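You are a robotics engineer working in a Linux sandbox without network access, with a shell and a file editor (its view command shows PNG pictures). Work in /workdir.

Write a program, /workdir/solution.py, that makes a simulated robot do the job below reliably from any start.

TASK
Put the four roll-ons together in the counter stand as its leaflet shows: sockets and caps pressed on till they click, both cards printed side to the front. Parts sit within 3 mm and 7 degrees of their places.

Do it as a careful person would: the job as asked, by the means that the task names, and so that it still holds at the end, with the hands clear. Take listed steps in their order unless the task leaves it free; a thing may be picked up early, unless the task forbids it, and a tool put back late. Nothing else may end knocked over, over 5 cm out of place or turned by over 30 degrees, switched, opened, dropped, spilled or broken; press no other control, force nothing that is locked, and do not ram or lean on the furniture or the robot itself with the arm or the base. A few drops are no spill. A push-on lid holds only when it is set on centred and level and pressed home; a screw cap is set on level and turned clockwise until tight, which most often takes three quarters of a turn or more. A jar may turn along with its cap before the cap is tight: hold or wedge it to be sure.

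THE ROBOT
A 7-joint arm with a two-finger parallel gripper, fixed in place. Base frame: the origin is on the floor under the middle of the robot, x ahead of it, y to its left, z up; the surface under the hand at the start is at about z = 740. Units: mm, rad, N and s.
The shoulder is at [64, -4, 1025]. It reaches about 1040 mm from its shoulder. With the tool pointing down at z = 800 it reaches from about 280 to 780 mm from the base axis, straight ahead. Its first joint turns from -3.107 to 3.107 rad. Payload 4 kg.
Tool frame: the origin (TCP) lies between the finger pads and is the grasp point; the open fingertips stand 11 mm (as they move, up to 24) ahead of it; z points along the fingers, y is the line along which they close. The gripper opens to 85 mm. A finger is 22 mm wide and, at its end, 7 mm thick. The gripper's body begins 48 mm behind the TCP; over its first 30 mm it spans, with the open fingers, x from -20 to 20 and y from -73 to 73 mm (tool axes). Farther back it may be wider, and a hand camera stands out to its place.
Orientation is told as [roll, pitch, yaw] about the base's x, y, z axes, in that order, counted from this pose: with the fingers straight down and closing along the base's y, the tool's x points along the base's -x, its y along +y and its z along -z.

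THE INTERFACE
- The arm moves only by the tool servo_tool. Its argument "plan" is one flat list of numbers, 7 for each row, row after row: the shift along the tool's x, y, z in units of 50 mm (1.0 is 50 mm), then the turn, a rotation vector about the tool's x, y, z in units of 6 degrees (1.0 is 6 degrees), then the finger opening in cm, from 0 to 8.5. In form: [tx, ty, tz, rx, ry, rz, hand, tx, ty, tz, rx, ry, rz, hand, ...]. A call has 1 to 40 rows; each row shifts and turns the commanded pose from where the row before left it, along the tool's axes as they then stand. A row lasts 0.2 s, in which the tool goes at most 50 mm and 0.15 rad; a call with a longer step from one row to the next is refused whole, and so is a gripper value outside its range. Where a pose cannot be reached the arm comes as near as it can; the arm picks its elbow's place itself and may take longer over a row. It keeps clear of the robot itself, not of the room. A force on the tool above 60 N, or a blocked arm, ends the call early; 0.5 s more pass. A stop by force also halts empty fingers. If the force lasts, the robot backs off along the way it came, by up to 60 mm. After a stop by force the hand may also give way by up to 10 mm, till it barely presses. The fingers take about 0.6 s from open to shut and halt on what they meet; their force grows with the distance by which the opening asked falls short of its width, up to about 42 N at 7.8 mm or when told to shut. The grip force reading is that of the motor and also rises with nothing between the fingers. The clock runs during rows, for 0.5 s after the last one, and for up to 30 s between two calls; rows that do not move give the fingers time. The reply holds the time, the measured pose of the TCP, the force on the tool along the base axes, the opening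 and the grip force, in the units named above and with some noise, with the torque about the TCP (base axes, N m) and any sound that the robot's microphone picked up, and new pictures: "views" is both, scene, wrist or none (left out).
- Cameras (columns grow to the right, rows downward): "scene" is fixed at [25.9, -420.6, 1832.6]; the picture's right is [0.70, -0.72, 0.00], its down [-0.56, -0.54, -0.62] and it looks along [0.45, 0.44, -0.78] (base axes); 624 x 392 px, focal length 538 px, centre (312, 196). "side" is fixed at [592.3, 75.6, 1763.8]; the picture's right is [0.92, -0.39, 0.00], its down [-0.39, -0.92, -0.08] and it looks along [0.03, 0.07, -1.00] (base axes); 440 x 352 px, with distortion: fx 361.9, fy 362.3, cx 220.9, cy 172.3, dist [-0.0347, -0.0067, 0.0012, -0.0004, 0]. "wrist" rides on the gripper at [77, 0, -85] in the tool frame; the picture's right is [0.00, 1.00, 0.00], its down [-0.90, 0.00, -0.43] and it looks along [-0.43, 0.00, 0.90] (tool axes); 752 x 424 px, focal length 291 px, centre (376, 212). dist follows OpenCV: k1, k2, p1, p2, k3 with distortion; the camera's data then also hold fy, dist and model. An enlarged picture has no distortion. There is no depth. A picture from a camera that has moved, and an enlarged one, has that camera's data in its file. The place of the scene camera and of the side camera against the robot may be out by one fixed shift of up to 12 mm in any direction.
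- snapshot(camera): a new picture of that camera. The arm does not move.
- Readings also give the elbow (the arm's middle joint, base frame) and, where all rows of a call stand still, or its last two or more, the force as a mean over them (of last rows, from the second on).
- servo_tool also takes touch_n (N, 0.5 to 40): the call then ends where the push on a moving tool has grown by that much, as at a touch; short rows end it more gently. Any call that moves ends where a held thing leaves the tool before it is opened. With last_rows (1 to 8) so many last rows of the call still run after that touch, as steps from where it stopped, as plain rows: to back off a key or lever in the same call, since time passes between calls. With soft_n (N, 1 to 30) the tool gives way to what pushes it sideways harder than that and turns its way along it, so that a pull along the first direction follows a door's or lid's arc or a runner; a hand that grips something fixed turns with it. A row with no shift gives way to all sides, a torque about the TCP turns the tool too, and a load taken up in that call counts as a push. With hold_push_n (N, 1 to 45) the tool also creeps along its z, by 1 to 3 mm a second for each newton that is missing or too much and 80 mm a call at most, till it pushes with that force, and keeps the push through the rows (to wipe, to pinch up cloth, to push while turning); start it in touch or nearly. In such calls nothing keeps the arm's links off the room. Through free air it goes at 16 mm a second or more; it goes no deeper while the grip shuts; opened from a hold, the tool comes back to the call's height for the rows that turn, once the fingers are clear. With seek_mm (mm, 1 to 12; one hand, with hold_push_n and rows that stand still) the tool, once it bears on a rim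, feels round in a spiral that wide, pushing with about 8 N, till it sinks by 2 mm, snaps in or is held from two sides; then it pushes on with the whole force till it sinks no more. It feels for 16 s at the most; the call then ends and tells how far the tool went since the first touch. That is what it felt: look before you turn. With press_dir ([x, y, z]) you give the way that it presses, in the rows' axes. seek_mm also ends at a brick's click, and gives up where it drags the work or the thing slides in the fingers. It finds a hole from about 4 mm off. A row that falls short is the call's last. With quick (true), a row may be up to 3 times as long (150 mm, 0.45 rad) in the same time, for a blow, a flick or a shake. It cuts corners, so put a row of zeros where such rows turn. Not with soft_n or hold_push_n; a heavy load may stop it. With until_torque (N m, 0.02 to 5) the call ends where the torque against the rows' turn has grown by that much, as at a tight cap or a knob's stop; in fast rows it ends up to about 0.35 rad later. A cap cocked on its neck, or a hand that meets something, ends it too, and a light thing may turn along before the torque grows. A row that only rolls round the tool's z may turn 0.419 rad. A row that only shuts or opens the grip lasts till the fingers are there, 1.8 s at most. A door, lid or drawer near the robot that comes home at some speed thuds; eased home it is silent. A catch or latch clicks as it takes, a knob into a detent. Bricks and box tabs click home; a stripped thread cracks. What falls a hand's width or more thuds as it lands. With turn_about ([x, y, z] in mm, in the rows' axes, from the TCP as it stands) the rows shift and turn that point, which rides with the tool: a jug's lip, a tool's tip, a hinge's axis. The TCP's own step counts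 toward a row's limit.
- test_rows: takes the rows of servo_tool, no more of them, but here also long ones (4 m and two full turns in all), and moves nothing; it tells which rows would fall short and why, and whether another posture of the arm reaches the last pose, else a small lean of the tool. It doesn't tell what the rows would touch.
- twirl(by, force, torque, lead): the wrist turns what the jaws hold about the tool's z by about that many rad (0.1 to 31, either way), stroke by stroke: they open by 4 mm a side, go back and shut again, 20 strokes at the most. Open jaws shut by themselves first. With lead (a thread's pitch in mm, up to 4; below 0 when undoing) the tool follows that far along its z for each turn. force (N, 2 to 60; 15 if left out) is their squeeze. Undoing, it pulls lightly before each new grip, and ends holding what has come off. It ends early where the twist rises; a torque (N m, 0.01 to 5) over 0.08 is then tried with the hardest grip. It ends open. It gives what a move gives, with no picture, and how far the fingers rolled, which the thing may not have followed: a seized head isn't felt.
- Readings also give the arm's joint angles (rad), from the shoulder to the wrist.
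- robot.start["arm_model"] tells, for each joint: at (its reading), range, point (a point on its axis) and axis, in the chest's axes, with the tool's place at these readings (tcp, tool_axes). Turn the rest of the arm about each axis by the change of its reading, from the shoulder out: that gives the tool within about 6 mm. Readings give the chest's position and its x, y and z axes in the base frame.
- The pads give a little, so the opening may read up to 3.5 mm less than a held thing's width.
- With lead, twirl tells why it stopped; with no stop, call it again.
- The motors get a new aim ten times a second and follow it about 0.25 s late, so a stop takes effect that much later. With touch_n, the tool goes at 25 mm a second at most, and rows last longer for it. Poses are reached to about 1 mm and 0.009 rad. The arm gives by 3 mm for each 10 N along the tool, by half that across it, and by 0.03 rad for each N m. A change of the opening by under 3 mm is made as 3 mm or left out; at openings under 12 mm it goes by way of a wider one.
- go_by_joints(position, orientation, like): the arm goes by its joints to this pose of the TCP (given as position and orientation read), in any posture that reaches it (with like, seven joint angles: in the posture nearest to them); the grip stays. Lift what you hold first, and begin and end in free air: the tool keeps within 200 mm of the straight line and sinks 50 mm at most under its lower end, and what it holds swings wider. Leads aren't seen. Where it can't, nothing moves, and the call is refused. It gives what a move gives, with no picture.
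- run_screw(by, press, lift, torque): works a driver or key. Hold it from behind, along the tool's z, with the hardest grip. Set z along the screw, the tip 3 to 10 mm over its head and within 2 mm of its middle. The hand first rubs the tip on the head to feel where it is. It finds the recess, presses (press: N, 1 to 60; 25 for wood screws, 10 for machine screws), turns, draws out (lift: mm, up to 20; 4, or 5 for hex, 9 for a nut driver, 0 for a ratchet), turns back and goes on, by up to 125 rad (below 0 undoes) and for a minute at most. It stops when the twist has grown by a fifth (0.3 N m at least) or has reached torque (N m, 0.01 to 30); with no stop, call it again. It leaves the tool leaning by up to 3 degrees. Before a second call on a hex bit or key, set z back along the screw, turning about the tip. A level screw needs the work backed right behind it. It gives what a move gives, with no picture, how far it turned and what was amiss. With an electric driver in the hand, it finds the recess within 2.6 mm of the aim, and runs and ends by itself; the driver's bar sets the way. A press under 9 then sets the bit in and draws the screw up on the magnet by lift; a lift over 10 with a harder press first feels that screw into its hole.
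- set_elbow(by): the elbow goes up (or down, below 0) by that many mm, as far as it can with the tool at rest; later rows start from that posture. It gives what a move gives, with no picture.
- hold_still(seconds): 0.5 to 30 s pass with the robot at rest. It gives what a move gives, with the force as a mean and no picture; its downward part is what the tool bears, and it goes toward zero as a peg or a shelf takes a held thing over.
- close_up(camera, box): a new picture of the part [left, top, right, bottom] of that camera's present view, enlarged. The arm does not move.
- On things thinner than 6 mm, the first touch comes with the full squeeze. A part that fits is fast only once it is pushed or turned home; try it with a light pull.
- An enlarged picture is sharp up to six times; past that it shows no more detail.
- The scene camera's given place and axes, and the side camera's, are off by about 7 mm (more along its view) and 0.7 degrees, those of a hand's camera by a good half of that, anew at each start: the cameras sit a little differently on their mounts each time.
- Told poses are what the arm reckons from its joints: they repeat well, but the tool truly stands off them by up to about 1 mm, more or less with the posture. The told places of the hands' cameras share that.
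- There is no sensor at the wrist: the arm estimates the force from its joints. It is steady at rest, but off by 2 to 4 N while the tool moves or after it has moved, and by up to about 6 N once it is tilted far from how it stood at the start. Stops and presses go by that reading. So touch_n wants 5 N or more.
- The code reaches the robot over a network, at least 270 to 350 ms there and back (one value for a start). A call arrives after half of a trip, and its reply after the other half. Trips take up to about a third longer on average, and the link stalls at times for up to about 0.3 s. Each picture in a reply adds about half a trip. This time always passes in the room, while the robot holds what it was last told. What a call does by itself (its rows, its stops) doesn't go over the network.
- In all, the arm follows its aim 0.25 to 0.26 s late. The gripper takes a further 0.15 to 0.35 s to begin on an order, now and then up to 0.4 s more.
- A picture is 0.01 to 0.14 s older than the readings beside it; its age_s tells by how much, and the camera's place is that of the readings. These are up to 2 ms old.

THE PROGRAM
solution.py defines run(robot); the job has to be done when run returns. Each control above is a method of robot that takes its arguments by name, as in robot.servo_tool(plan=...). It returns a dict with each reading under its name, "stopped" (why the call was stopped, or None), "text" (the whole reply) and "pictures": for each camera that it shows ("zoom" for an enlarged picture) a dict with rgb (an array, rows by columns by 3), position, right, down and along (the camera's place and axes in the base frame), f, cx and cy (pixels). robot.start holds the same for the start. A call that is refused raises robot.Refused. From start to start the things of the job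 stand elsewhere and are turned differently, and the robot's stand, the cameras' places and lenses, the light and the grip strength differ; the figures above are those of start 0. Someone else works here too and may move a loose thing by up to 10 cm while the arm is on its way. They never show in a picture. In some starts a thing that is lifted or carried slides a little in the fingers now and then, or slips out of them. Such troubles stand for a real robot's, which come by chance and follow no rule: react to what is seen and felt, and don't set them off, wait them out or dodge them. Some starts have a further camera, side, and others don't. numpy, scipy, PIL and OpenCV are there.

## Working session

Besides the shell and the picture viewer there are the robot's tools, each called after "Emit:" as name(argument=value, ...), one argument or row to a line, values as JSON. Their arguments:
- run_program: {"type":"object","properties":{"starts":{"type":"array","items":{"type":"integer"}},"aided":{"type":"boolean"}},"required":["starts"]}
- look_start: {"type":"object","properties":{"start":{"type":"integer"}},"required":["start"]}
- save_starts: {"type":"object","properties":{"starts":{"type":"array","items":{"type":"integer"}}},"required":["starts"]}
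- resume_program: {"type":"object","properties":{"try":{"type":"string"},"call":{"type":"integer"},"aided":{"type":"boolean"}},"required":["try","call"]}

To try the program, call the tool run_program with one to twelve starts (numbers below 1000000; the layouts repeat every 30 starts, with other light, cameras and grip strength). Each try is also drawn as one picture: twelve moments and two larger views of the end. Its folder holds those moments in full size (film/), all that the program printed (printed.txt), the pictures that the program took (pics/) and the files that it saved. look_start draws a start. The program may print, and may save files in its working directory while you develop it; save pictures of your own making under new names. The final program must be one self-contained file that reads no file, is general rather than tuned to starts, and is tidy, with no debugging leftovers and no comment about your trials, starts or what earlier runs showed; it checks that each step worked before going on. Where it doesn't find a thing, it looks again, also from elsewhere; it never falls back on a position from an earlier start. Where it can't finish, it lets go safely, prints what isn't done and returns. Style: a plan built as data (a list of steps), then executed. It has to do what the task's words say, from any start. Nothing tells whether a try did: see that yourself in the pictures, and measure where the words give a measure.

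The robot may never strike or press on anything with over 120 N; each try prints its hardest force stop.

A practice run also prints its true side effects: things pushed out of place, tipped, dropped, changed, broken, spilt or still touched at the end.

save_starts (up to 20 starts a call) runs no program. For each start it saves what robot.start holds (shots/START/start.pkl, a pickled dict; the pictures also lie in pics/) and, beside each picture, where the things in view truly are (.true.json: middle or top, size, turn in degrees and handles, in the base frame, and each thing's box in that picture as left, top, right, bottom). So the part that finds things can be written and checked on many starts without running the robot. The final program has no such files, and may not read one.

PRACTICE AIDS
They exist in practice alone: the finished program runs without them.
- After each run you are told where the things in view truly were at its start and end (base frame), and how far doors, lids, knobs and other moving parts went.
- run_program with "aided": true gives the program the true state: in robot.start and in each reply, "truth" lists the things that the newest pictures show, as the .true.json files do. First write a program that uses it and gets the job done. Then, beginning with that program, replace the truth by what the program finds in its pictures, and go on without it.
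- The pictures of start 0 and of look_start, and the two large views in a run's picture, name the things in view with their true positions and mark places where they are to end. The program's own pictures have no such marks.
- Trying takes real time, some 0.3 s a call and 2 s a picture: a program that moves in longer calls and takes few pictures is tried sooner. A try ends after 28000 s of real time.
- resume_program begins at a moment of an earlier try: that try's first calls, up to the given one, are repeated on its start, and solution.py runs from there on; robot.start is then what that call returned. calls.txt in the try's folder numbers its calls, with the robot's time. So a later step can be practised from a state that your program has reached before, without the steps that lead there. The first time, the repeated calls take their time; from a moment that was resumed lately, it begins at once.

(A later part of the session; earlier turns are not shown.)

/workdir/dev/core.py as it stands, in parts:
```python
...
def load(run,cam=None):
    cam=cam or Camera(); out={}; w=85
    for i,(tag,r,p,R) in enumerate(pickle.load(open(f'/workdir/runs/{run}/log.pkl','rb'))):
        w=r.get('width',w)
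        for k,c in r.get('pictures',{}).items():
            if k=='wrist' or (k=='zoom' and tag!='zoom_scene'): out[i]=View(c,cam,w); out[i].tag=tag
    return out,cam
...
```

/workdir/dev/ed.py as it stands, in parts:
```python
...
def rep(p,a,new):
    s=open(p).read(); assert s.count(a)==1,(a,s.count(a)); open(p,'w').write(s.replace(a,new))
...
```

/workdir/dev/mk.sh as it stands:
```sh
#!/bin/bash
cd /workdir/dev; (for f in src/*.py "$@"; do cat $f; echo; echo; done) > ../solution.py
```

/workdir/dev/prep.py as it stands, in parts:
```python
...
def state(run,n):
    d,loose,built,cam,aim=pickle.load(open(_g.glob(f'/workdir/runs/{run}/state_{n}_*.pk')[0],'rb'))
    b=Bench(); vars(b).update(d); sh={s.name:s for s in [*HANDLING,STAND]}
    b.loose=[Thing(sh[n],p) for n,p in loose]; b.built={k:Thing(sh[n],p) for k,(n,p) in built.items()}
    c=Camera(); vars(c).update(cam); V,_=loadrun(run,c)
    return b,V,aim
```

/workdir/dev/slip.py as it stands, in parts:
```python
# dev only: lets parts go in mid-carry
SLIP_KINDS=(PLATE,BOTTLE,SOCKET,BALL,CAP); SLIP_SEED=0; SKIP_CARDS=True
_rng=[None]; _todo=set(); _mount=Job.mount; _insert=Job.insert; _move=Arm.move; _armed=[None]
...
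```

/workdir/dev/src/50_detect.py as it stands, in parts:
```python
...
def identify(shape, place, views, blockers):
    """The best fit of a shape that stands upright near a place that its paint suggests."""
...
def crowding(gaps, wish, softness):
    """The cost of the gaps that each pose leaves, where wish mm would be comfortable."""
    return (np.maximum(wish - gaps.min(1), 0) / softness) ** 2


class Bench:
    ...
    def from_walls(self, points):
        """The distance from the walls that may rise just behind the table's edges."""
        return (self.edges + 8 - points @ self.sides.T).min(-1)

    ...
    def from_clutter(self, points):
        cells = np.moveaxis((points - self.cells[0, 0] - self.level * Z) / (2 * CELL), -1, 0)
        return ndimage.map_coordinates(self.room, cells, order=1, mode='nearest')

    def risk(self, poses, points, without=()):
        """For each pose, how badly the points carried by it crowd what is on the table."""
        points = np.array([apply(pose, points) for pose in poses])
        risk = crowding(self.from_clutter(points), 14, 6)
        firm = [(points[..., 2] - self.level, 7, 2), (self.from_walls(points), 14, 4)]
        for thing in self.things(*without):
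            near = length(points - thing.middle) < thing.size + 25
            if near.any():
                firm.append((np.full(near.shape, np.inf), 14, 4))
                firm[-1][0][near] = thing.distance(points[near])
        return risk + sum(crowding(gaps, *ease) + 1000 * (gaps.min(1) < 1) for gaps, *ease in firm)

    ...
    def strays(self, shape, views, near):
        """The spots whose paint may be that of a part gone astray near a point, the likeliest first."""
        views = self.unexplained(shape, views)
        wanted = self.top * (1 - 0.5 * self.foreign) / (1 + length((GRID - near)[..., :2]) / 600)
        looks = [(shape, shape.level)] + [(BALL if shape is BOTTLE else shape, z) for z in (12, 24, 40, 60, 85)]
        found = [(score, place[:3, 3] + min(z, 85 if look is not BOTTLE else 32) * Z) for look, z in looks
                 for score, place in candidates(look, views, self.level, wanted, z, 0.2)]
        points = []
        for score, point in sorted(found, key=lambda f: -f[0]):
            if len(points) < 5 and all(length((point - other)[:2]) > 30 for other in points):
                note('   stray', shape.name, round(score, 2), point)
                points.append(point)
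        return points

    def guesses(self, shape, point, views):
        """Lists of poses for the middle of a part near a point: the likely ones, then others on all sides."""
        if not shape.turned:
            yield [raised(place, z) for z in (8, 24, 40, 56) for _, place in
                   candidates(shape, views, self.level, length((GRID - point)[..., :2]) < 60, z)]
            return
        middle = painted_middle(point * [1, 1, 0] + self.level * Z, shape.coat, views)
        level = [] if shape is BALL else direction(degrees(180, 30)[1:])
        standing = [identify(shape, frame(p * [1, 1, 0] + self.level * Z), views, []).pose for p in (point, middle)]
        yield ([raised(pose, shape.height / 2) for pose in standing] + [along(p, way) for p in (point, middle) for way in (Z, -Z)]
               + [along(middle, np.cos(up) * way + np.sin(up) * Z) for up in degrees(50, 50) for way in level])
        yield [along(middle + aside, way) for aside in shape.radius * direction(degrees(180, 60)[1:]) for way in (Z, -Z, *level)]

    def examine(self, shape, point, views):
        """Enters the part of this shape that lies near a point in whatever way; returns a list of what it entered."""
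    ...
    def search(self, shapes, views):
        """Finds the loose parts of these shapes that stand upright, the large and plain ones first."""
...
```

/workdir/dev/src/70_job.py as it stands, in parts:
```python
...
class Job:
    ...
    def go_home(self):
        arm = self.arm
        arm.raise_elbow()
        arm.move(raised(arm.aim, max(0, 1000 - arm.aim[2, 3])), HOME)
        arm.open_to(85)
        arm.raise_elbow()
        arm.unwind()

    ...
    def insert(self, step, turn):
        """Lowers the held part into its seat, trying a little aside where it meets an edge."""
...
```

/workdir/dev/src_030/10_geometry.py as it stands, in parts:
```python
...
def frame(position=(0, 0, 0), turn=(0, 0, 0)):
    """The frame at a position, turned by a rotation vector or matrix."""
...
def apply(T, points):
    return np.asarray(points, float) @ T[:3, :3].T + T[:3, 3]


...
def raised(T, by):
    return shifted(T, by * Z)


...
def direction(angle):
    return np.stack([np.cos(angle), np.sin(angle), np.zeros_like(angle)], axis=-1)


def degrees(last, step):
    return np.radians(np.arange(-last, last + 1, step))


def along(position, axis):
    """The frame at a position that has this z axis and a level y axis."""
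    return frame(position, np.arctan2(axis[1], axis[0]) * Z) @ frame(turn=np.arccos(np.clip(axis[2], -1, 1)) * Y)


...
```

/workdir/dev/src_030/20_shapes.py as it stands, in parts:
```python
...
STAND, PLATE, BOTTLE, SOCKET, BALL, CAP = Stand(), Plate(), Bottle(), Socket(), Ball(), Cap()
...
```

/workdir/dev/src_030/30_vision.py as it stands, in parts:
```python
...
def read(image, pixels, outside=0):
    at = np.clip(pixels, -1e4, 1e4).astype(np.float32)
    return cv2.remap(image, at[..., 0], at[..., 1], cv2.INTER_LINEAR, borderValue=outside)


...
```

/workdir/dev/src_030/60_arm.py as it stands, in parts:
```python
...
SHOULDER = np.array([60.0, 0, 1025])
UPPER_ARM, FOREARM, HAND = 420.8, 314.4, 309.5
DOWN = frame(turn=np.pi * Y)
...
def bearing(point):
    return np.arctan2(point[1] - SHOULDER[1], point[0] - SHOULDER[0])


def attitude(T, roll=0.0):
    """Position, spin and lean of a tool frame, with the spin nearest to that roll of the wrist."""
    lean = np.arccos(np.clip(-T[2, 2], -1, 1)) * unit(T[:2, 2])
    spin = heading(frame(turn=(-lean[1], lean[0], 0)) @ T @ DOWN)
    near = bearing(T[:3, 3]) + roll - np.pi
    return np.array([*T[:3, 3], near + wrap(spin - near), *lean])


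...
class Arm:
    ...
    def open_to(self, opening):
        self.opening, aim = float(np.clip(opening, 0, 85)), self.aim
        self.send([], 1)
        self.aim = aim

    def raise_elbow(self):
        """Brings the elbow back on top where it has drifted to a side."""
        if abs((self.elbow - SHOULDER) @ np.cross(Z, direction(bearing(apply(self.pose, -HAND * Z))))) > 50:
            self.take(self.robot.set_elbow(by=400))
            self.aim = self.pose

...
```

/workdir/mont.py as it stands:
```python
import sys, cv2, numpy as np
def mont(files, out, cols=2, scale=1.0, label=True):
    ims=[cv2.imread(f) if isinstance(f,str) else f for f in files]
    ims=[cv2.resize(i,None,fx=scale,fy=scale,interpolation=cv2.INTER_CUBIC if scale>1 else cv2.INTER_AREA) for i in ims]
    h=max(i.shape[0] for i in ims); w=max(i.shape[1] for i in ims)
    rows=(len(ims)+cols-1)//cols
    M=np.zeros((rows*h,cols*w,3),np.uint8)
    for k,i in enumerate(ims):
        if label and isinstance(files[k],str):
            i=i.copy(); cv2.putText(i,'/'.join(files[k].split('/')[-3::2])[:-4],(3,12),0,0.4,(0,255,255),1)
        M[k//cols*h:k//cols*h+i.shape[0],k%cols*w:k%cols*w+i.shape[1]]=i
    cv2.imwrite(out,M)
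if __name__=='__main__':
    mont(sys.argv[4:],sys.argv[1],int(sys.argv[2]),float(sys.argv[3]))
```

```bash
cd /workdir/dev; cat > /tmp/a.py <<'E'
import pickle,sys,numpy as np
sys.path.insert(0,'/workdir/dev')
from core import *
np.set_printoptions(suppress=True,precision=2,linewidth=200)
L=pickle.load(open('/workdir/runs/035_start5/calls.pkl','rb'))
for i in range(533,549):
    n,kw,r=L[i]
    if 'position' in r:
        T=frame(r['position'],Rotation.from_euler('xyz',r['orientation']).as_matrix())@DOWN
        print(i+1,n,np.round(r['position']),'wrist',apply(T,-HAND*Z).round(),'elbow',r['elbow'],np.round(r['joint angles'],2))
E
python3 /tmp/a.py; grep -n "stock" ../runs/035_start5/notes.txt | head -1 | cut -c1-200; cat core.py | head -60
```

```text
534 servo_tool [ 680. -293.  823.] wrist [ 546. -371. 1091.] elbow [364.1, -176.2, 1256.9] [-0.51  0.98  0.3   1.18 -0.92  1.   -1.44]
536 servo_tool [507.  -4. 853.] wrist [ 494.  239. 1044.] elbow [239.1, 338.8, 1197.9] [ 1.11  1.13  1.09  1.7  -0.07  0.95 -1.92]
537 servo_tool [508.  -4. 852.] wrist [ 495.  238. 1045.] elbow [240.1, 339.1, 1198.9] [ 1.11  1.13  1.09  1.71 -0.08  0.95 -1.91]
538 servo_tool [502.  -2. 896.] wrist [ 488.  240. 1088.] elbow [222.1, 331.0, 1228.0] [ 1.14  1.05  1.14  1.71 -0.03  1.   -1.88]
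539 servo_tool [508.  20. 903.] wrist [ 504.  279. 1074.] elbow [233.2, 327.9, 1223.9] [ 1.11  1.06  1.02  1.59  0.11  1.15 -1.94]
540 servo_tool [508.  20. 903.] wrist [ 504.  279. 1074.] elbow [233.2, 327.9, 1223.9] [ 1.11  1.06  1.02  1.59  0.1   1.15 -1.94]
541 servo_tool [506.  21. 948.] wrist [ 502.  279. 1118.] elbow [220.1, 316.9, 1251.1] [ 1.13  0.99  1.06  1.57  0.15  1.22 -1.9 ]
542 servo_tool [503.  21. 861.] wrist [ 501.  286. 1022.] elbow [250.0, 328.1, 1206.9] [ 1.06  1.11  0.89  1.59  0.18  1.13 -2.05]
543 servo_tool [503.  21. 861.] wrist [ 501.  286. 1022.] elbow [250.0, 328.1, 1206.9] [ 1.07  1.11  0.89  1.59  0.17  1.13 -2.05]
544 servo_tool [503.  22. 906.] wrist [ 501.  286. 1067.] elbow [238.0, 318.1, 1236.1] [ 1.08  1.03  0.93  1.58  0.21  1.19 -2.01]
545 servo_tool [505.  22. 797.] wrist [501. 286. 958.] elbow [277.0, 329.1, 1174.0] [ 1.    1.2   0.76  1.57  0.21  1.06 -2.19]
546 servo_tool [505.  22. 797.] wrist [502. 286. 958.] elbow [277.0, 329.1, 1174.0] [ 1.    1.2   0.76  1.57  0.21  1.06 -2.19]
547 servo_tool [504.  22. 842.] wrist [ 500.  286. 1003.] elbow [263.0, 320.0, 1207.1] [ 1.02  1.11  0.8   1.59  0.24  1.11 -2.15]
548 servo_tool [500.  18. 794.] wrist [499. 285. 950.] elbow [276.8, 331.1, 1166.9] [ 1.01  1.22  0.76  1.57  0.21  1.07 -2.18]
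549 set_elbow [500.  18. 794.] wrist [499. 285. 950.] elbow [360.0, 219.1, 1223.9] [ 0.65  1.08  0.12  1.56  0.76  1.3  -2.65]
7:  38 stock 19 [391.8 994.1 805.9] [('ba', 521, -151), ('ba', 704, -131), ('ba', 709, -312), ('ba', 718, -178), ('bo', 453, 269), ('bo', 499, 12), ('bo', 730, 107), ('bo', 734, -72), ('ca', 475, -295
import glob as _g, pickle, sys
def note(*a): print(*a)
for _f in sorted(_g.glob('/workdir/dev/src/*.py')): exec(compile(open(_f).read(),_f,'exec'))
sys.path.insert(0,'/workdir')
from mont import mont
np.set_printoptions(suppress=True,precision=3,linewidth=170)
def load(run,cam=None):
    cam=cam or Camera(); out={}; w=85
    for i,(tag,r,p,R) in enumerate(pickle.load(open(f'/workdir/runs/{run}/log.pkl','rb'))):
        w=r.get('width',w)
        for k,c in r.get('pictures',{}).items():
            if k=='wrist' or (k=='zoom' and tag!='zoom_scene'): out[i]=View(c,cam,w); out[i].tag=tag
    return out,cam
def draw(view,items,reach=None,s=1):
    im=cv2.resize(np.ascontiguousarray(view.rgb[...,::-1]),None,fx=s,fy=s,interpolation=cv2.INTER_CUBIC)
    for shape,pose in items:
        sg=Sighting(view,view.pose,shape,pose,[] if isinstance(shape,Pads) else view.hand); m=match_edges(sg,reach or 1)
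        at=view.project(apply(pose,m.points))
        for a,t,w in zip(at,m.targets,m.weight):
            a=((a+.5)*s-.5)*16; t=((t+.5)*s-.5)*16
            if reach and w>0: cv2.line(im,tuple(a.astype(int)),tuple(t.astype(int)),(255,255,0),1,cv2.LINE_AA,4)
            cv2.circle(im,tuple(a.astype(int)),12,(255,0,255) if w>0 else (0,0,255),-1,cv2.LINE_AA,4)
    return im
import json, os
def loadrun(run,cam=None):
    """views of a debug run, by call number (as in notes.txt)"""
    cam=cam or Camera(); out={}; w=85
    L=pickle.load(open(f'/workdir/runs/{run}/calls.pkl','rb')); files=sorted(_g.glob(f'/workdir/runs/{run}/pics/*.png'),key=lambda f:int(os.path.basename(f).split('_')[0]))
    files=[f for f in files if not os.path.basename(f).startswith('000')]; k=0
    for i,(n,kw,r) in enumerate(L,1):
        w=r.get('width',w)
        if n in('snapshot','close_up'):
            c=json.load(open(files[k][:-3]+'json')); c['rgb']=cv2.imread(files[k])[...,::-1].copy()
            out[i]=View(c,cam,w); out[i].file=files[k]; k+=1
    return out,cam
```

```bash
cd /workdir/dev; cat > /tmp/a.py <<'E'
import pickle,sys,glob,re,numpy as np
sys.path.insert(0,'/workdir/dev')
from core import *
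np.set_printoptions(suppress=True,precision=2,linewidth=200)
rows=[]
for d in sorted(glob.glob('/workdir/runs/03[0-5]_*')):
    try: L=pickle.load(open(d+'/calls.pkl','rb'))
    except Exception as e: continue
    m=re.search(r'stock \d+ \[ *([\d.]+) +([\d.]+) +([\d.]+)',open(d+'/notes.txt').read())
    if not m: continue
    wall=float(m[1])+11
    for i,(n,kw,r) in enumerate(L):
        if 'position' in r and n=='servo_tool':
            T=frame(r['position'],Rotation.from_euler('xyz',r['orientation']).as_matrix())@DOWN
            w=apply(T,-HAND*Z); e=np.array(r['elbow'])
            side=(e-SHOULDER)@np.cross(Z,direction(bearing(w)))
            a=attitude(T,r['joint angles'][6])
            lat=T[:3,2]@np.cross(Z,direction(bearing(w)))
            rows.append((wall-e[1],wall-w[1],side,np.degrees(np.arcsin(lat)),r['joint angles'][6],d[-14:],i+1,wall))
rows.sort()
seen=set()
for r in rows:
    if r[5] in seen: continue
    seen.add(r[5]); print('%.0f wrist %.0f side %.0f latlean %.0f j7 %.2f'%r[:5],r[5:])
    if len(seen)>14: break
A=np.array([r[:5] for r in rows])
for lo,hi in ((-70,-45),(-45,-30),(-30,-20),(-20,-10),(-10,10),(10,20),(20,30),(30,45),(45,70)):
    s=A[(A[:,3]>lo)&(A[:,3]<=hi)]
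    if len(s): print(lo,hi,len(s),np.percentile(s[:,2],[0,1,50,99,100]).round())
print(sorted(set(round(r[7]) for r in rows)))
E
python3 /tmp/a.py
```

```text
64 wrist 165 side 211 latlean -45 j7 -1.91 ('uns/035_start5', 537, 402.8)
140 wrist 201 side 196 latlean -43 j7 -1.95 ('ns/035_start26', 410, 501.5)
145 wrist 223 side 161 latlean -35 j7 0.95 ('ns/034_start70', 401, 450.7)
162 wrist 111 side 92 latlean -10 j7 -1.29 ('ns/031_start49', 74, 401.3)
187 wrist 81 side 43 latlean -7 j7 -0.35 ('ns/031_start45', 425, 399.9)
190 wrist 111 side 33 latlean -40 j7 0.70 ('uns/035_start2', 445, 450.4)
193 wrist 210 side 171 latlean -0 j7 -2.02 ('ns/030_start26', 178, 501.6)
194 wrist 314 side 157 latlean -0 j7 -1.77 ('ns/032_start63', 125, 399.4)
198 wrist 173 side 110 latlean -0 j7 -2.17 ('ns/032_start62', 215, 449.9)
198 wrist 101 side 28 latlean -0 j7 -0.91 ('ns/034_start72', 63, 400.0)
202 wrist 196 side 142 latlean -49 j7 -1.84 ('ns/032_start67', 210, 499.6)
213 wrist 209 side 115 latlean 6 j7 -2.02 ('ns/031_start43', 91, 449.8)
213 wrist 145 side 80 latlean 17 j7 -1.63 ('ns/035_start10', 247, 448.2)
214 wrist 132 side 63 latlean -16 j7 -0.39 ('ns/032_start65', 328, 401.3)
216 wrist 93 side 45 latlean 1 j7 -0.45 ('ns/030_start29', 407, 451.0)
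-70 -45 32 [ 21.  21.  60. 216. 219.]
-45 -30 100 [-10.  -9.  38. 209. 211.]
-30 -20 211 [-94. -94.  33.  69.  99.]
-20 -10 1018 [-164.  -66.   18.   77.  122.]
-10 10 11799 [-161.  -76.    7.   90.  206.]
10 20 581 [-123. -100.  -20.   58.  106.]
20 30 99 [-150. -150.  -37.   44.   45.]
30 45 57 [-211. -201.  -44.   91.  127.]
45 70 28 [-257. -257.  -78.  -31.  -31.]
[399, 400, 401, 403, 448, 449, 450, 451, 498, 499, 500, 501, 502, 549, 550, 551, 552, 599, 600, 601, 602]
```

```bash
cd /workdir; awk '$1>=540 && $1<=640' runs/035_start17/notes.txt | cut -c1-230; echo; awk '$1>=60 && $1<=320' runs/035_start21/notes.txt | cut -c1-230
```

```text
 543 grip 0.58 67 [-0.3 -0.2 -0.2] [ 0. -0. -0.] [58]
 543 travel 0.1 5 [594.5 229.3 885.3] [-313.1   10.3   11. ]
 545    !! 1250.1 [628.9, 213.1, 885.8] 34.4 {'heard': 'thud'}
 545 SLIPPED ball [628.9 213.1 885.8] 9 14
 545 TROUBLE injected slip
 545 ==== ball 1 1
 547 travel 0.0 5 [ 550.   40. 1060.] [-180.    20.6   -0. ]
 576 follow 0.91 2830 [-0.2 -0. ]
 576 stock 7 [587.8 991.3 772.3] [('ba', 892, -117), ('ca', 428, -3), ('ca', 485, -117), ('ca', 645, -100), ('ca', 734, -94), ('he', 649, 507), ('ti', 515, 511)]
 576    stray ball 0.87 [672.  192.  754.5]
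 576    stray ball 0.42 [772.  288.  764.5]
 576    stray ball 0.32 [544.  -24.  754.5]
 576    stray ball 0.31 [776.  -32.  752.5]
 576    stray ball 0.3 [620.  -24.  754.5]
 577 travel 0.0 5 [617.7  77.8 955.7] [-156.6   18.9    8.2]
 579 travel 0.0 5 [498.6 353.1 955.7] [-156.6   18.9    8.2]
 581 travel 0.0 5 [465.1 175.2 950. ] [-156.6   27.9   12.1]
 583 seated 0.94 542 [0.1 0.  0. ] [ 0.  0. -0.]
 583 ball light 3 0.76
 584 travel 0.0 5 [676.5  36.2 878.7] [-162.6   19.7    6.2]
 586 travel 0.0 5 [586.7 322.4 878.7] [-162.6   19.7    6.2]
 588 travel 0.0 5 [536.8 149.6 972.6] [-162.6   30.     9.4]
 590        1.0 234 2.7 [674.4 193.6 752.3] [-0.0, -0.0, -1.0]
 590        1.0 234 2.7 [674.4 193.6 752.3] [-0.0, -0.0, -1.0]
 590 choose 3.0 [ 892.  -117.1  740.1] [-345.    24.1    6.5] 25 0
 591 travel 0.9 4 [ 885.9 -118.8  805.1] [-345.    24.1    6.5]
 594 found 1.0 156 [ 0.3  0.3 -0.4]
 598 grip 0.59 70 [-1.2 -0.6  0.3] [ 0.  -0.2 -0. ] [59]
 598 travel 1.4 4 [591.2 226.4 885.6] [-312.8   16.8   18.2]
 601 stand 0.95 88 [ 0.3 -0.2]
 602 grip 0.76 68 [-0.4 -0.2 -0.6] [ 0. -0. -0.] [76]
 604 gap 6.0 [ 0.2 -0.2]
 607 seated 0.58 163 [ 0.4  0.3 -0.2] [ 0.  0. -0.]
 607 ball light 1 1.3
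 607 ==== ball 4 0
 607 TROUBLE no such part can be reached
 607 ==== ball 4 1
 608 travel 0.0 5 [ 550.   40. 1060.] [-180.    20.6   -0. ]
 636 follow 0.92 2852 [-0.2  0.3]
 636 stock 7 [588.4 991.2 771.7] [('ba', 674, 194), ('ca', 428, -3), ('ca', 485, -117), ('ca', 645, -100), ('ca', 734, -94), ('he', 649, 507), ('ti', 515, 511)]
 636 TROUBLE no such part can be reached
 636 ==== ball 4 2
 637 travel 0.0 3 [ 550.   40. 1060.] [-180.    20.6   -0. ]

  63 grip 0.87 223 [ 0.4 -0.2 -0.2] [-0.1  0.  -0. ] [87, 87, 49, 30]
  63 travel 0.0 5 [608.7 145.3 836.2] [-166.7    0.1   -0.2]
  65 SLIPPED bottle [608.6 145.1 838.8] 13 16
  65 TROUBLE injected slip
  65 ==== bottle 2 1
  67 travel 0.0 5 [ 550.   40. 1060.] [-180.    20.6   -0. ]
  95 follow 0.81 2620 [0.1 0.1]
  95 stock 17 [589.6 992.7 762.1] [('ba', 539, 146), ('ba', 697, -113), ('ba', 750, 57), ('ba', 823, -84), ('bo', 637, 455), ('bo', 709, 111), ('bo', 775, 497), ('ca', 357, 9), ('ca', 578, -127), ('ca', 641, -121), ('ca', 753, -96
  95    stray bottle 0.41 [784.  292.  763.8]
  95    stray bottle 0.41 [568.  188.  771.8]
  95    stray bottle 0.4 [564.  124.  771.8]
  95    stray bottle 0.39 [788.  -12.  763.8]
  95    stray bottle 0.36 [228.   -4.  771.8]
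  96 travel 0.0 5 [606.6 -10.5 912. ] [-165.2   19.9    5.3]
  98 travel 0.0 5 [529.8 279.5 912. ] [-165.2   19.9    5.3]
 100 travel 0.0 5 [620.7 148.4 934.7] [-165.2   -0.7   -0.2]
 102 seated 0.1 644 [-0.7  0.1  0.3] [0. 0. 0.]
 103 travel 0.0 5 [688.6 415.3 888. ] [-158.    19.1    7.7]
 105 travel 0.0 5 [706.8  99.1 882.4] [-158.    28.2   11.4]
 107 travel 0.0 5 [534.  272.  980.2] [-158.    35.    14.1]
 109        0.18 775 -0.7 [798.7 311.1 757.8] [0.14, -0.73, -0.67]
 109        0.18 800 -0.7 [796.  294.4 764.5] [0.14, 0.14, -0.98]
 109        0.19 745 -0.6 [812.7 309.7 765. ] [0.99, -0.05, 0.09]
 109        0.18 778 -0.7 [790.2 327.6 773.4] [0.98, -0.0, 0.21]
 110 travel 0.0 5 [580.3  32.6 896. ] [-159.7   19.3    7.2]
 112 travel 0.0 5 [476.2 314.  896. ] [-159.7   19.3    7.2]
 114 travel 0.0 5 [579.3 192.2 918.7] [-159.7   -0.7   -0.3]
 116        0.27 568 -0.1 [558.5 165.7 765.3] [0.11, -0.57, -0.81]
 116        0.27 637 -0.2 [562.4 165.4 764.6] [-0.16, -0.59, -0.79]
 116        0.27 686 -0.1 [564.1 148.7 768.2] [-0.1, -0.07, -0.99]
 116        0.23 838 -0.4 [554.5 178.6 766.6] [0.5, -0.83, -0.24]
 117 travel 0.0 5 [558.7 -31.8 896. ] [-166.2   20.     4.9]
 119 travel 0.0 5 [487.  259.5 896. ] [-166.2   20.     4.9]
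 122 travel 0.0 5 [575.7 126.9 918.7] [-166.2   -0.7   -0.2]
 124        0.23 481 -0.3 [558.5  92.8 851.5] [-0.98, 0.13, 0.17]
 124        0.22 513 -0.4 [556.8  94.7 852.2] [0.99, -0.01, -0.12]
 124        0.23 544 -0.4 [555.3  82.5 848. ] [0.98, -0.1, -0.14]
 124        0.2 657 -0.5 [573.5  95.2 842.8] [-0.89, 0.45, -0.0]
 125 travel 0.0 5 [ 743.2 -161.3  888. ] [-180.9   20.6   -0.3]
 127 travel 0.0 5 [646.8 140.3 882.4] [-180.9   30.4   -0.5]
 130 travel 0.0 5 [547.5 -83.  980.2] [-180.9   37.7   -0.6]
 132        0.18 805 -0.6 [803.4 -19.3 758.3] [-0.01, 0.1, -1.0]
 132        0.15 827 -0.8 [807.6 -19.  763.8] [-0.5, -0.0, -0.87]
 132        0.15 737 -0.8 [817.3  -4.6 771.9] [1.0, 0.03, -0.03]
 132        0.15 763 -0.8 [789.  -21.2 775.8] [0.31, 0.04, -0.95]
 133 travel 2.1 3 [222.  146.2 946.5] [-181.4  -18.5    0.4]
 135        0.24 54 -0.2 [224.  -40.1 846.2] [0.38, 0.59, 0.72]
 135        0.21 183 -0.3 [221.1 -29.6 840.5] [0.2, -0.9, 0.38]
 135        0.32 59 0.1 [204.6 -45.6 846. ] [-0.97, -0.17, -0.16]
 135        0.28 39 -0.0 [209.8 -51.  847.1] [-0.65, -0.75, -0.1]
 136 travel 0.5 3 [621.7  43.9 912. ] [-160.1   19.4    7. ]
 138 travel 0.0 5 [519.6 326.  912. ] [-160.1   19.4    7. ]
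 140 travel 0.0 5 [621.8 203.4 934.7] [-160.1   -0.7   -0.3]
 142 seated 0.13 639 [-0.5 -0.2  1.1] [0. 0. 0.]
 143 travel 0.0 5 [590.7 -63.6 912. ] [-170.5   20.3    3.4]
 145 travel 0.0 5 [541.3 232.4 912. ] [-170.5   20.3    3.4]
 147 travel 0.0 5 [619.6  93.3 934.7] [-170.5   -0.7   -0.1]
 149 seated 0.1 643 [ 0.2  0.4 -0.9] [0. 0. 0.]
 150 travel 0.0 5 [635.9  99.3 912. ] [-155.3   18.7    8.6]
 152 travel 0.0 5 [510.7 372.  912. ] [-155.3   18.7    8.6]
 154 travel 0.0 5 [622.7 258.3 934.7] [-155.3   -0.7   -0.3]
 156 seated 0.15 639 [-0.6 -0.2 -0.3] [0. 0. 0.]
 157 travel 0.0 5 [606.6 -10.5 912. ] [-165.2   19.9    5.3]
 159 travel 0.0 5 [529.8 279.5 912. ] [-165.2   19.9    5.3]
 162 travel 0.0 5 [620.7 148.4 934.7] [-165.2   -0.7   -0.2]
 164        0.24 533 -0.3 [570.2 138.9 823.7] [-0.03, 0.3, 0.95]
 164        0.23 778 -0.4 [608.2 144.6 788.5] [0.04, 0.08, -1.0]
 164        0.31 539 0.1 [568.6 150.6 820. ] [0.02, -0.05, 1.0]
 164        0.28 319 -0.1 [552.9 133.5 822.7] [-0.91, -0.39, 0.14]
 165 travel 0.0 5 [621.7  43.9 912. ] [-160.1   19.4    7. ]
 167 travel 0.0 5 [519.6 326.  912. ] [-160.1   19.4    7. ]
 170 travel 0.0 5 [621.8 203.4 934.7] [-160.1   -0.7   -0.3]
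 172        0.23 767 -0.4 [610.6 198.6 788.5] [-0.0, 0.08, -1.0]
 172        0.22 639 -0.4 [599.4 165.9 839.7] [-0.39, -0.21, -0.9]
 172        0.28 271 -0.1 [584.1 141.8 847.6] [-0.79, -0.46, 0.41]
 172        0.27 629 -0.2 [580.8 169.3 838. ] [-0.04, -0.1, -0.99]
 173 travel 0.0 5 [590.7 -63.6 912. ] [-170.5   20.3    3.4]
 175 travel 0.0 5 [541.3 232.4 912. ] [-170.5   20.3    3.4]
 177 travel 0.0 5 [619.6  93.3 934.7] [-170.5   -0.7   -0.1]
 179        0.22 757 -0.4 [607.8  91.1 788.6] [-0.02, 0.03, -1.0]
 179        0.21 633 -0.4 [608.1  93.2 755.3] [-0.03, -0.09, 1.0]
 179        0.18 791 -0.6 [618.3  84.2 836.3] [-0.97, -0.23, -0.03]
 179        0.16 658 -0.7 [615.   52.2 836.7] [0.15, -0.89, 0.42]
 180 travel 0.0 5 [635.9  99.3 912. ] [-155.3   18.7    8.6]
 182 travel 0.0 5 [510.7 372.  912. ] [-155.3   18.7    8.6]
 184 travel 0.0 5 [622.7 258.3 934.7] [-155.3   -0.7   -0.3]
 186        0.25 568 -0.3 [614.  248.4 752.8] [-0.12, 0.25, 0.96]
 186        0.25 568 -0.3 [614.  248.4 752.8] [-0.12, 0.25, 0.96]
 186        0.19 828 -0.6 [611.8 233.8 799.7] [-0.98, 0.02, 0.21]
 186        0.19 869 -0.6 [614.8 232.7 800. ] [1.0, 0.0, -0.0]
 186 choose 2.8 [708.9 110.7 739.8] [-15.   0.  -0.] 37 0
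 187 travel 0.0 5 [708.9 110.7 838.9] [-15.   0.  -0.]
 190 found 0.82 416 [-0.   0.2  0. ]
 194 grip 0.86 222 [-0.7  0.1  0.1] [0.  0.4 0. ] [86, 86, 23, 28]
 194 travel 0.0 5 [608.6 145.5 837. ] [-16.3   0.3  -0. ]
 196 stand 0.8 271 [-0.2 -0.2]
 197 grip 0.84 223 [-0.6  0.1 -0. ] [0.  0.4 0. ] [84, 85, 18, 27]
 199 gap 0.2 [0.4 0.1]
 202 seated 0.67 209 [ 0.6  0.4 -0.1] [ 0.  0. -0.]
 202 ==== bottle 3 0
 202 choose 4.6 [636.9 455.3 739.8] [-285.     1.3    4.8] 37 0
 203 travel 0.2 3 [636.9 455.2 839.8] [-285.     1.3    4.8]
 207 found 0.77 430 [ 0.5 -0.5  0. ]
 211 grip 0.73 280 [-0.1 -0.3  0.3] [-0.2  0.5  0. ] [73, 70, 19, 32]
 211 travel 0.0 3 [610.8 198.7 838. ] [-256.7   -1.     5.4]
 214 stand 0.9 156 [0.1 0.2]
 215 grip 0.84 262 [ 0.2 -0.3 -0.2] [-0.1  0.   0. ] [84, 84, 24, 29]
 217 gap -0.0 [0.3 0.2]
 220 seated 0.64 215 [0.1 0.4 0.3] [0. 0. 0.]
 220 ==== bottle 1 0
 220 choose 9.7 [775.1 497.  739.8] [-300.    17.5   30.3] 37 0
 221 travel 0.0 5 [774.3 495.7 841. ] [-300.    17.5   30.3]
 224 found 0.83 590 [ 0.3 -0.3  0. ]
 228 grip 0.79 284 [ 0.1 -0.  -0.2] [-0.1  0.3  0. ] [79, 79, 19, 20]
 228 travel 1.0 5 [607.6  90.5 839. ] [-286.2   10.1   33.8]
 230 stand 0.66 218 [ 0.8 -0.2]
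 231 grip 0.81 283 [ 0.1  0.  -0.1] [-0.1  0.3  0. ] [81, 81, 21, 23]
 233 gap 0.6 [-0.3 -0.1]
 236 seated 0.79 257 [-0.2  0.6  0.5] [ 0.  0. -0.]
 236 ==== bottle 4 0
 236 TROUBLE no such part can be reached
 236 ==== bottle 4 1
 237 travel 0.0 5 [ 550.   40. 1060.] [-180.    20.6   -0. ]
 265 follow 0.82 2621 [-0.6  0.3]
 265 stock 14 [589.6 992.4 762.7] [('ba', 539, 146), ('ba', 697, -113), ('ba', 750, 57), ('ba', 823, -84), ('ca', 357, 9), ('ca', 578, -127), ('ca', 641, -121), ('ca', 753, -96), ('he', 607, 524), ('so', 410, 329), ('so', 506, 368
 265    stray bottle 0.47 [568.  184.  771.8]
 265    stray bottle 0.45 [784.  292.  763.8]
 265    stray bottle 0.41 [564.  120.  771.8]
 265    stray bottle 0.37 [616.  252.  771.8]
 265    stray bottle 0.37 [788.  -12.  763.8]
 266 travel 0.0 5 [635.9  99.4 912. ] [-155.3   18.7    8.6]
 268 travel 0.0 5 [510.7 372.  912. ] [-155.3   18.7    8.6]
 270 travel 0.0 5 [622.7 258.4 934.7] [-155.3   -0.7   -0.3]
 272 seated 0.15 640 [-0.3 -0.  -0.7] [ 0.  0. -0.]
 273 travel 0.0 5 [579.3  28.5 896. ] [-160.1   19.4    7. ]
 275 travel 0.0 5 [477.1 310.6 896. ] [-160.1   19.4    7. ]
 277 travel 0.0 5 [579.3 188.1 918.7] [-160.1   -0.7   -0.3]
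 279        0.26 590 -0.2 [559.7 164.2 761.3] [-0.04, -0.58, -0.81]
 279        0.26 689 -0.2 [556.6 162.5 768.5] [0.31, -0.46, -0.83]
 279        0.23 588 -0.4 [572.6 143.7 760.6] [0.91, -0.36, 0.19]
 279        0.23 636 -0.4 [575.2 175.4 770.4] [0.95, -0.1, 0.3]
 280 travel 0.0 5 [688.6 415.3 888. ] [-158.    19.1    7.7]
 282 travel 0.0 5 [706.8  99.1 882.4] [-158.    28.2   11.4]
 284 travel 0.0 5 [534.  272.  980.2] [-158.    35.    14.1]
 286        0.19 698 -0.6 [792.4 306.3 760.9] [0.41, -0.46, -0.79]
 286        0.17 698 -0.7 [791.6 307.1 762.6] [0.42, -0.45, -0.79]
 286        0.23 821 -0.4 [791.2 292.5 777.5] [-0.98, 0.0, -0.2]
 286        0.19 738 -0.6 [812.8 310.1 765.7] [0.99, -0.06, 0.1]
 287 travel 0.0 5 [557.6 -35.7 896. ] [-166.6   20.1    4.8]
 289 travel 0.0 5 [488.1 256.1 896. ] [-166.6   20.1    4.8]
 292 travel 0.0 5 [575.7 122.8 918.7] [-166.6   -0.7   -0.2]
 294        0.24 652 -0.3 [565.3 123.7 769.3] [-0.07, 0.07, -1.0]
 294        0.23 524 -0.3 [555.8  92.5 850.3] [0.99, 0.01, -0.12]
 294        0.23 550 -0.4 [555.   78.8 845.6] [1.0, -0.04, -0.08]
 294        0.21 644 -0.4 [577.1  89.3 847.1] [0.9, 0.42, -0.08]
 295 travel 0.0 5 [639.4  97.9 896. ] [-155.6   18.8    8.5]
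 297 travel 0.0 5 [515.5 371.1 896. ] [-155.6   18.8    8.5]
 300 travel 0.0 5 [626.9 257.  918.7] [-155.6   -0.7   -0.3]
 302        0.25 687 -0.2 [613.1 244.4 793. ] [-0.0, 0.47, -0.88]
 302        0.24 604 -0.3 [613.2 251.8 756.2] [-0.04, 0.06, 1.0]
 302        0.26 580 -0.2 [602.8 234.8 799.8] [-0.3, -0.0, -0.96]
 302        0.22 743 -0.4 [609.2 229.3 793. ] [-0.99, 0.03, 0.14]
 303 travel 0.0 5 [ 743.2 -161.3  888. ] [-180.9   20.6   -0.3]
 305 travel 0.0 5 [646.8 140.3 882.4] [-180.9   30.4   -0.5]
 308 travel 0.0 5 [547.5 -83.  980.2] [-180.9   37.7   -0.6]
 310        0.17 815 -0.7 [802.3 -19.9 760.5] [-0.07, 0.08, -0.99]
 310        0.17 826 -0.7 [806.7 -19.  762.5] [-0.5, 0.0, -0.87]
 310        0.15 738 -0.8 [817.1  -4.6 771.9] [1.0, 0.03, -0.03]
 310        0.14 797 -0.8 [818.3   3.9 764.5] [0.75, -0.6, -0.27]
 311 travel 0.0 5 [635.9  99.4 912. ] [-155.3   18.7    8.6]
 313 travel 0.0 5 [510.7 372.  912. ] [-155.3   18.7    8.6]
 315 travel 0.0 5 [622.7 258.4 934.7] [-155.3   -0.7   -0.3]
 317        0.25 602 -0.3 [613.6 252.1 756.1] [-0.07, 0.05, 1.0]
 317        0.25 602 -0.3 [613.6 252.1 756.1] [-0.07, 0.05, 1.0]
 317        0.21 605 -0.4 [600.1 238.1 802.4] [-0.27, -0.03, -0.96]
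 317        0.22 834 -0.5 [614.4 237.6 797.9] [1.0, -0.02, 0.01]
 317 TROUBLE no such part can be reached
 317 ==== bottle 4 2
 318 travel 0.0 5 [ 550.   40. 1060.] [-180.    20.6   -0. ]
```

```bash
cd /workdir/dev; python3 show.py 3 0.7 035_start21:97,99,101,111,113,115 2>&1 | tail -3; cat show.py | head -20
```

```text
"""show.py cols scale run:call,call ... -> v/a.png"""
from core import *
import subprocess
fs=[]
for a in sys.argv[3:]:
    run,cs=a.split(':'); V,_=loadrun(run)
    for c in cs.split(','):
        k=max(k for k in V if k<=int(c)); fs.append(V[k].file)
subprocess.run(['python3','mont.py','v/a.png',sys.argv[1],sys.argv[2],*fs],cwd='/workdir')
```

View /workdir/v/a.png

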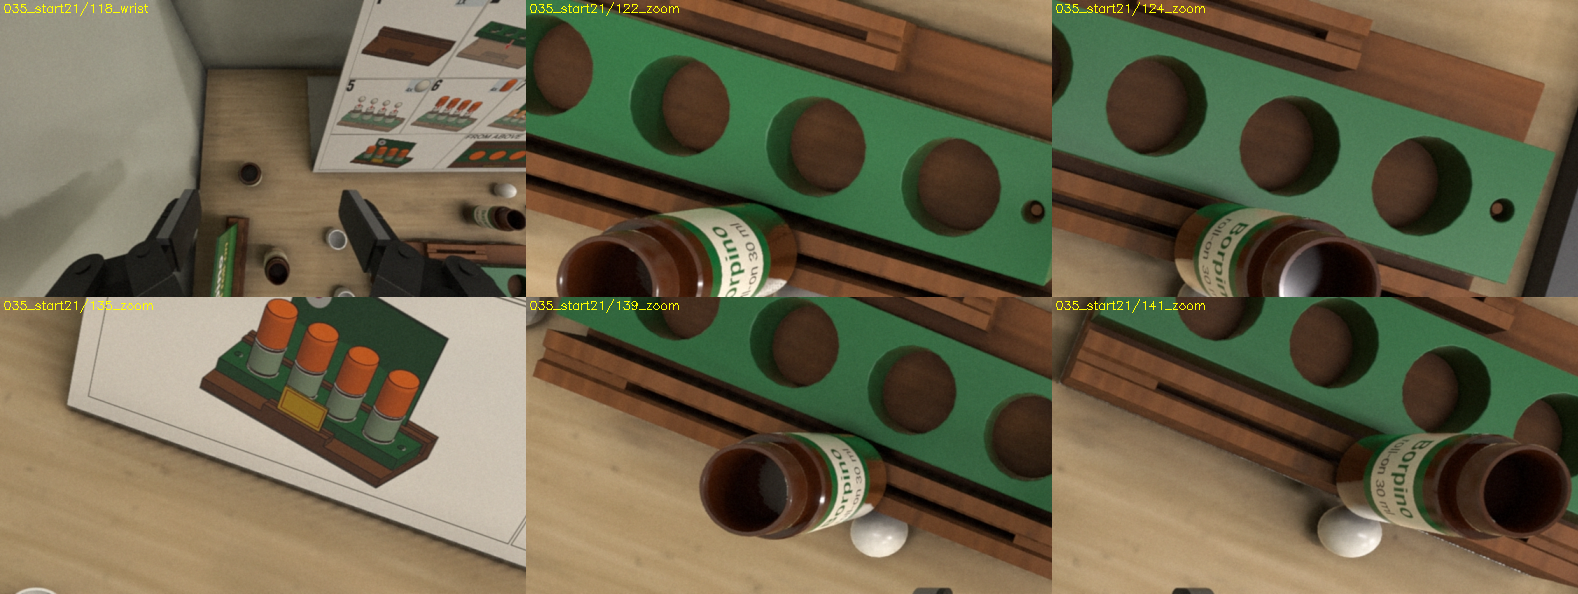

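```bash
cd /workdir/dev; cat prep.py t42.py ed.py
```

```text
"""replays prepare() of a debug run; caches the bench"""
from core import *
import glob as _g
import time
def prep(run,fresh=False):
    f=f'/tmp/prep_{run}.pk'
    V,cam=loadrun(run)
    L=pickle.load(open(f'/workdir/runs/{run}/calls.pkl','rb'))
    ks=sorted(V); n=next(i for i,k in enumerate(ks) if V[k].f>320)-1
    views=[V[k] for k in ks[:n]]; close=[V[k] for k in ks[n:n+6]]
    cam.table_colour=table_colour(views[0].rgb)
    if os.path.exists(f) and not fresh:
        cam.mount,level,edges,extents,clutter,loose,stand=pickle.load(open(f,'rb'))
        b=Bench(); b.foreign=cv2.resize(clutter,GRID.shape[1::-1])>31; b.level,b.edges,b.extents,b.clutter=level,edges,extents,clutter
        sh={s.name:s for s in HANDLING}
        b.loose=[Thing(sh[n],p) for n,p in loose]; b.built['stand']=Thing(STAND,stand)
        return b,V,cam,L
    b=Bench()
    for v in views: b.carve(v)
    place=candidates(STAND,views,b.level)[0][1]
    found=calibrate(cam,place,close[::2]+close[1::2]+views)
    b.built['stand']=Thing(STAND,found.pose); b.level=found.pose[2,3]
    b.take_stock(list(HANDLING),views+close[::2])
    pickle.dump((cam.mount,b.level,b.edges,b.extents,b.clutter,[(t.shape.name,t.pose) for t in b.loose],found.pose),open(f,'wb'))
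    return b,V,cam,L
def job_of(b):
    j=Job.__new__(Job); j.bench=b; j.held=None; j.astray={}; return j

def state(run,n):
    d,loose,built,cam,aim=pickle.load(open(_g.glob(f'/workdir/runs/{run}/state_{n}_*.pk')[0],'rb'))
    b=Bench(); vars(b).update(d); sh={s.name:s for s in [*HANDLING,STAND]}
    b.loose=[Thing(sh[n],p) for n,p in loose]; b.built={k:Thing(sh[n],p) for k,(n,p) in built.items()}
    c=Camera(); vars(c).update(cam); V,_=loadrun(run,c)
    return b,V,aim
"""re-runs every examine() of the given debug runs"""
from prep import *
import core,re,glob as _g
SH={'bottle':BOTTLE,'socket':SOCKET,'ball':BALL,'cap':CAP,'plate':PLATE}
for pat in sys.argv[1:]:
  for d in sorted(_g.glob(f'/workdir/runs/{pat}*')):
    run=d.split('/')[-1]; dumps=sorted(int(f.split('_')[-2]) for f in _g.glob(d+'/state_*')); cases={}; step=None
    for l in open(d+'/notes.txt'):
        w=l.split()
        if len(w)>2 and w[1]=='====': step=w[2]
        if re.match(r'\s*\d+ {8}\d\.\d',l) and int(w[0]) not in cases: cases[int(w[0])]=(step,l[12:].strip())
    last=None; count=0
    for n,(step,old) in cases.items():
        k=max([k for k in dumps if k<=n],default=None)
        if k is None or step not in SH: continue
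        if k!=last: b,V,_=state(run,k); last=k; loose=list(b.loose)
        count+=1
        if count>12: break
        vs=[V[j] for j in V if V[j].f>320 and j<=n][-3:]
        A=np.zeros((3,3)); r=np.zeros(3)
        for v in vs:
            u=unit(v.rays(v.size/2.)); P=np.eye(3)-np.outer(u,u); A+=P; r+=P@v.pose[:3,3]
        p=np.linalg.solve(A,r); out=[]; core.note=lambda *a:out.append(a); t0=time.time()
        b.loose=[t for t in loose if t.distance(p)>20]; got=b.examine(SH[step],p,vs)
        print(run,n,step,'OLD',old[:40],'NEW',[(float(a[1]),int(a[2])) for a in out[::2]],got[0].middle.round() if got else None,got[0].pose[:3,2].round(1) if got else '',round(time.time()-t0))
def sub(p,a,b,new):
    s=open(p).read(); i=s.index(a); j=s.index(b,i) if b else len(s); open(p,'w').write(s[:i]+new+s[j:])
def rep(p,a,new):
    s=open(p).read(); assert s.count(a)==1,(a,s.count(a)); open(p,'w').write(s.replace(a,new))
G,S,V,C,D,A,P,J=('/workdir/dev/src/'+n+'.py' for n in '10_geometry 20_shapes 30_vision 40_calibrate 50_detect 60_arm 65_plan 70_job'.split())
```

```bash
cd /workdir/dev; cp -r src src_035; cat > /tmp/e.py <<'E'
import sys; sys.path.insert(0,'/workdir/dev')
from ed import *
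rep(D,"""        looks = [(shape, shape.level)] + [(BALL if shape is BOTTLE else shape, z) for z in (12, 24, 40, 60, 85)]
        found = [(score, place[:3, 3] + min(z, 85 if look is not BOTTLE else 32) * Z) for look, z in looks
""","""        looks = [(shape, shape.level + z) for z in (0, STAND.height)]
        looks += [(BALL if shape is BOTTLE else shape, z) for z in (12, 24, 40, 60, 85)]
        found = [(score, place[:3, 3] + (z - 24 * (look is BOTTLE)) * Z) for look, z in looks
""")
rep(D,"""        level = [] if shape is BALL else direction(degrees(180, 30)[1:])
        standing = [identify(shape, frame(p * [1, 1, 0] + self.level * Z), views, []).pose for p in (point, middle)]
        yield ([raised(pose, shape.height / 2) for pose in standing] + [along(p, way) for p in (point, middle) for way in (Z, -Z)]
               + [along(middle, np.cos(up) * way + np.sin(up) * Z) for up in degrees(50, 50) for way in level])
        yield [along(middle + aside, way) for aside in shape.radius * direction(degrees(180, 60)[1:]) for way in (Z, -Z, *level)]
""","""        plumb, level = ([Z], []) if shape is BALL else ([Z, -Z], direction(degrees(180, 30)[1:]))
        standing = [identify(shape, frame(p * [1, 1, 0] + (self.level + z) * Z), views, []).pose
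                    for p in (point, middle) for z in (0, STAND.height)]
        yield ([raised(pose, shape.height / 2) for pose in standing] + [along(p, way) for p in (point, middle) for way in plumb]
               + [along(middle, np.cos(up) * way + np.sin(up) * Z) for up in degrees(50, 50) for way in level])
        yield [along(middle + aside, way) for aside in shape.radius * direction(degrees(180, 60)[1:]) for way in (*plumb, *level)]
""")
rep(D,"""        \"\"\"For each pose, how badly the points carried by it crowd what is on the table.\"\"\"
        points = np.array([apply(pose, points) for pose in poses])
        risk = crowding(self.from_clutter(points), 14, 6)
        firm = [(points[..., 2] - self.level, 7, 2), (self.from_walls(points), 14, 4)]
""","""        \"\"\"For each pose, how badly the points carried by it crowd what is on the table.

        The elbow swings out to the side that the wrist leans to, so the walls need room behind the wrist.
        \"\"\"
        points, behind = (np.array([apply(pose, p) for pose in poses]) for p in (points, [-520 * Z]))
        risk = crowding(self.from_clutter(points), 14, 6)
        firm = [(points[..., 2] - self.level, 7, 2), (self.from_walls(points), 14, 4), (self.from_walls(behind), 14, 4)]
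""")
rep(J,"""        arm = self.arm
        if self.held:
            arm.open_to(0)
""","""        arm = self.arm
        arm.raise_elbow()
        if self.held:
            arm.open_to(0)
""")
E
python3 /tmp/e.py; cat > /tmp/a.py <<'E'
import sys; sys.path.insert(0,'/workdir/dev')
from prep import *
import core
b,V,aim=state('035_start21',317)
vs=[V[k] for k in V if 238<=k<=265 and V[k].f<320]
print(len(vs))
pts=b.strays(BOTTLE,vs,np.array([608,145,838.]))
for ks,p in (((274,276,279),[568,184,771.8]),((288,290,294),[564,120,771.8]),((274,276,279),pts[0])):
    vs=[V[max(k for k in V if k<=j)] for j in ks]; l=list(b.loose)
    t=time.time(); g=b.examine(BOTTLE,np.array(p),vs); print([x.middle for x in g],time.time()-t); b.loose=l
E
python3 /tmp/a.py
```

```text
13
   stray bottle 0.64 [564.    160.    803.823]
   stray bottle 0.47 [564.    120.    771.823]
   stray bottle 0.42 [784.    292.    763.823]
   stray bottle 0.4 [788.    -12.    763.823]
   stray bottle 0.33 [528.    -16.    751.823]
       0.89 437 2.7 [561.338 156.833 804.004] [-0.01, -0.0, 1.0]
       0.32 503 0.1 [559.836 159.88  761.594] [-0.06, 0.15, -0.99]
[array([561.502, 156.869, 804.005])] 8.132572889328003
       0.86 404 2.5 [561.441 156.978 804.011] [-0.01, 0.0, 1.0]
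       0.86 406 2.5 [561.437 156.994 804.001] [-0.01, 0.0, 1.0]
[array([561.628, 156.869, 804.012])] 7.34901762008667
       0.89 437 2.7 [561.338 156.833 804.004] [-0.01, -0.0, 1.0]
       0.89 437 2.7 [561.338 156.833 804.004] [-0.01, -0.0, 1.0]
[array([561.502, 156.869, 804.005])] 8.683932781219482
```

```bash
cd /workdir/dev; cat > /tmp/a.py <<'E'
import pickle,sys,glob,re,numpy as np
sys.path.insert(0,'/workdir/dev')
from core import *
rows=[]
for d in sorted(glob.glob('/workdir/runs/03[0-5]_*')):
    try: L=pickle.load(open(d+'/calls.pkl','rb'))
    except Exception as e: continue
    m=re.search(r'stock \d+ \[ *([\d.]+) +([\d.]+) +([\d.]+)',open(d+'/notes.txt').read())
    if not m: continue
    wall=float(m[1])+8; rr=[]
    for i,(n,kw,r) in enumerate(L):
        if 'position' in r and n=='servo_tool':
            T=frame(r['position'],Rotation.from_euler('xyz',r['orientation']).as_matrix())@DOWN
            rr.append((round(wall-apply(T,-520*Z)[1]),round(wall-r['elbow'][1]),d[-14:],i+1))
    rows.append(min(rr))
for r in sorted(rows)[:12]: print(r)
E
python3 /tmp/a.py
```

```text
(-94, 114, 'uns/035_start5', 241)
(-50, 178, 'ns/035_start26', 215)
(-10, 209, 'uns/035_start2', 217)
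(10, 320, 'ns/035_start14', 844)
(33, 266, 'ns/031_start47', 502)
(47, 302, 'ns/034_start51', 114)
(64, 228, 'ns/030_start24', 86)
(65, 238, 'ns/030_start27', 130)
(67, 189, 'ns/031_start45', 74)
(67, 282, 'ns/034_start97', 165)
(68, 250, 'ns/032_start61', 73)
(69, 256, 'ns/032_start67', 215)
```

```bash
cd /workdir/dev; sed -i 's/SLIP_SEED=0/SLIP_SEED=1/' slip.py; ./mk.sh dbg.py slip.py; python3 -c "import ast;ast.parse(open('/workdir/solution.py').read())"
```

```text
(no output)
```

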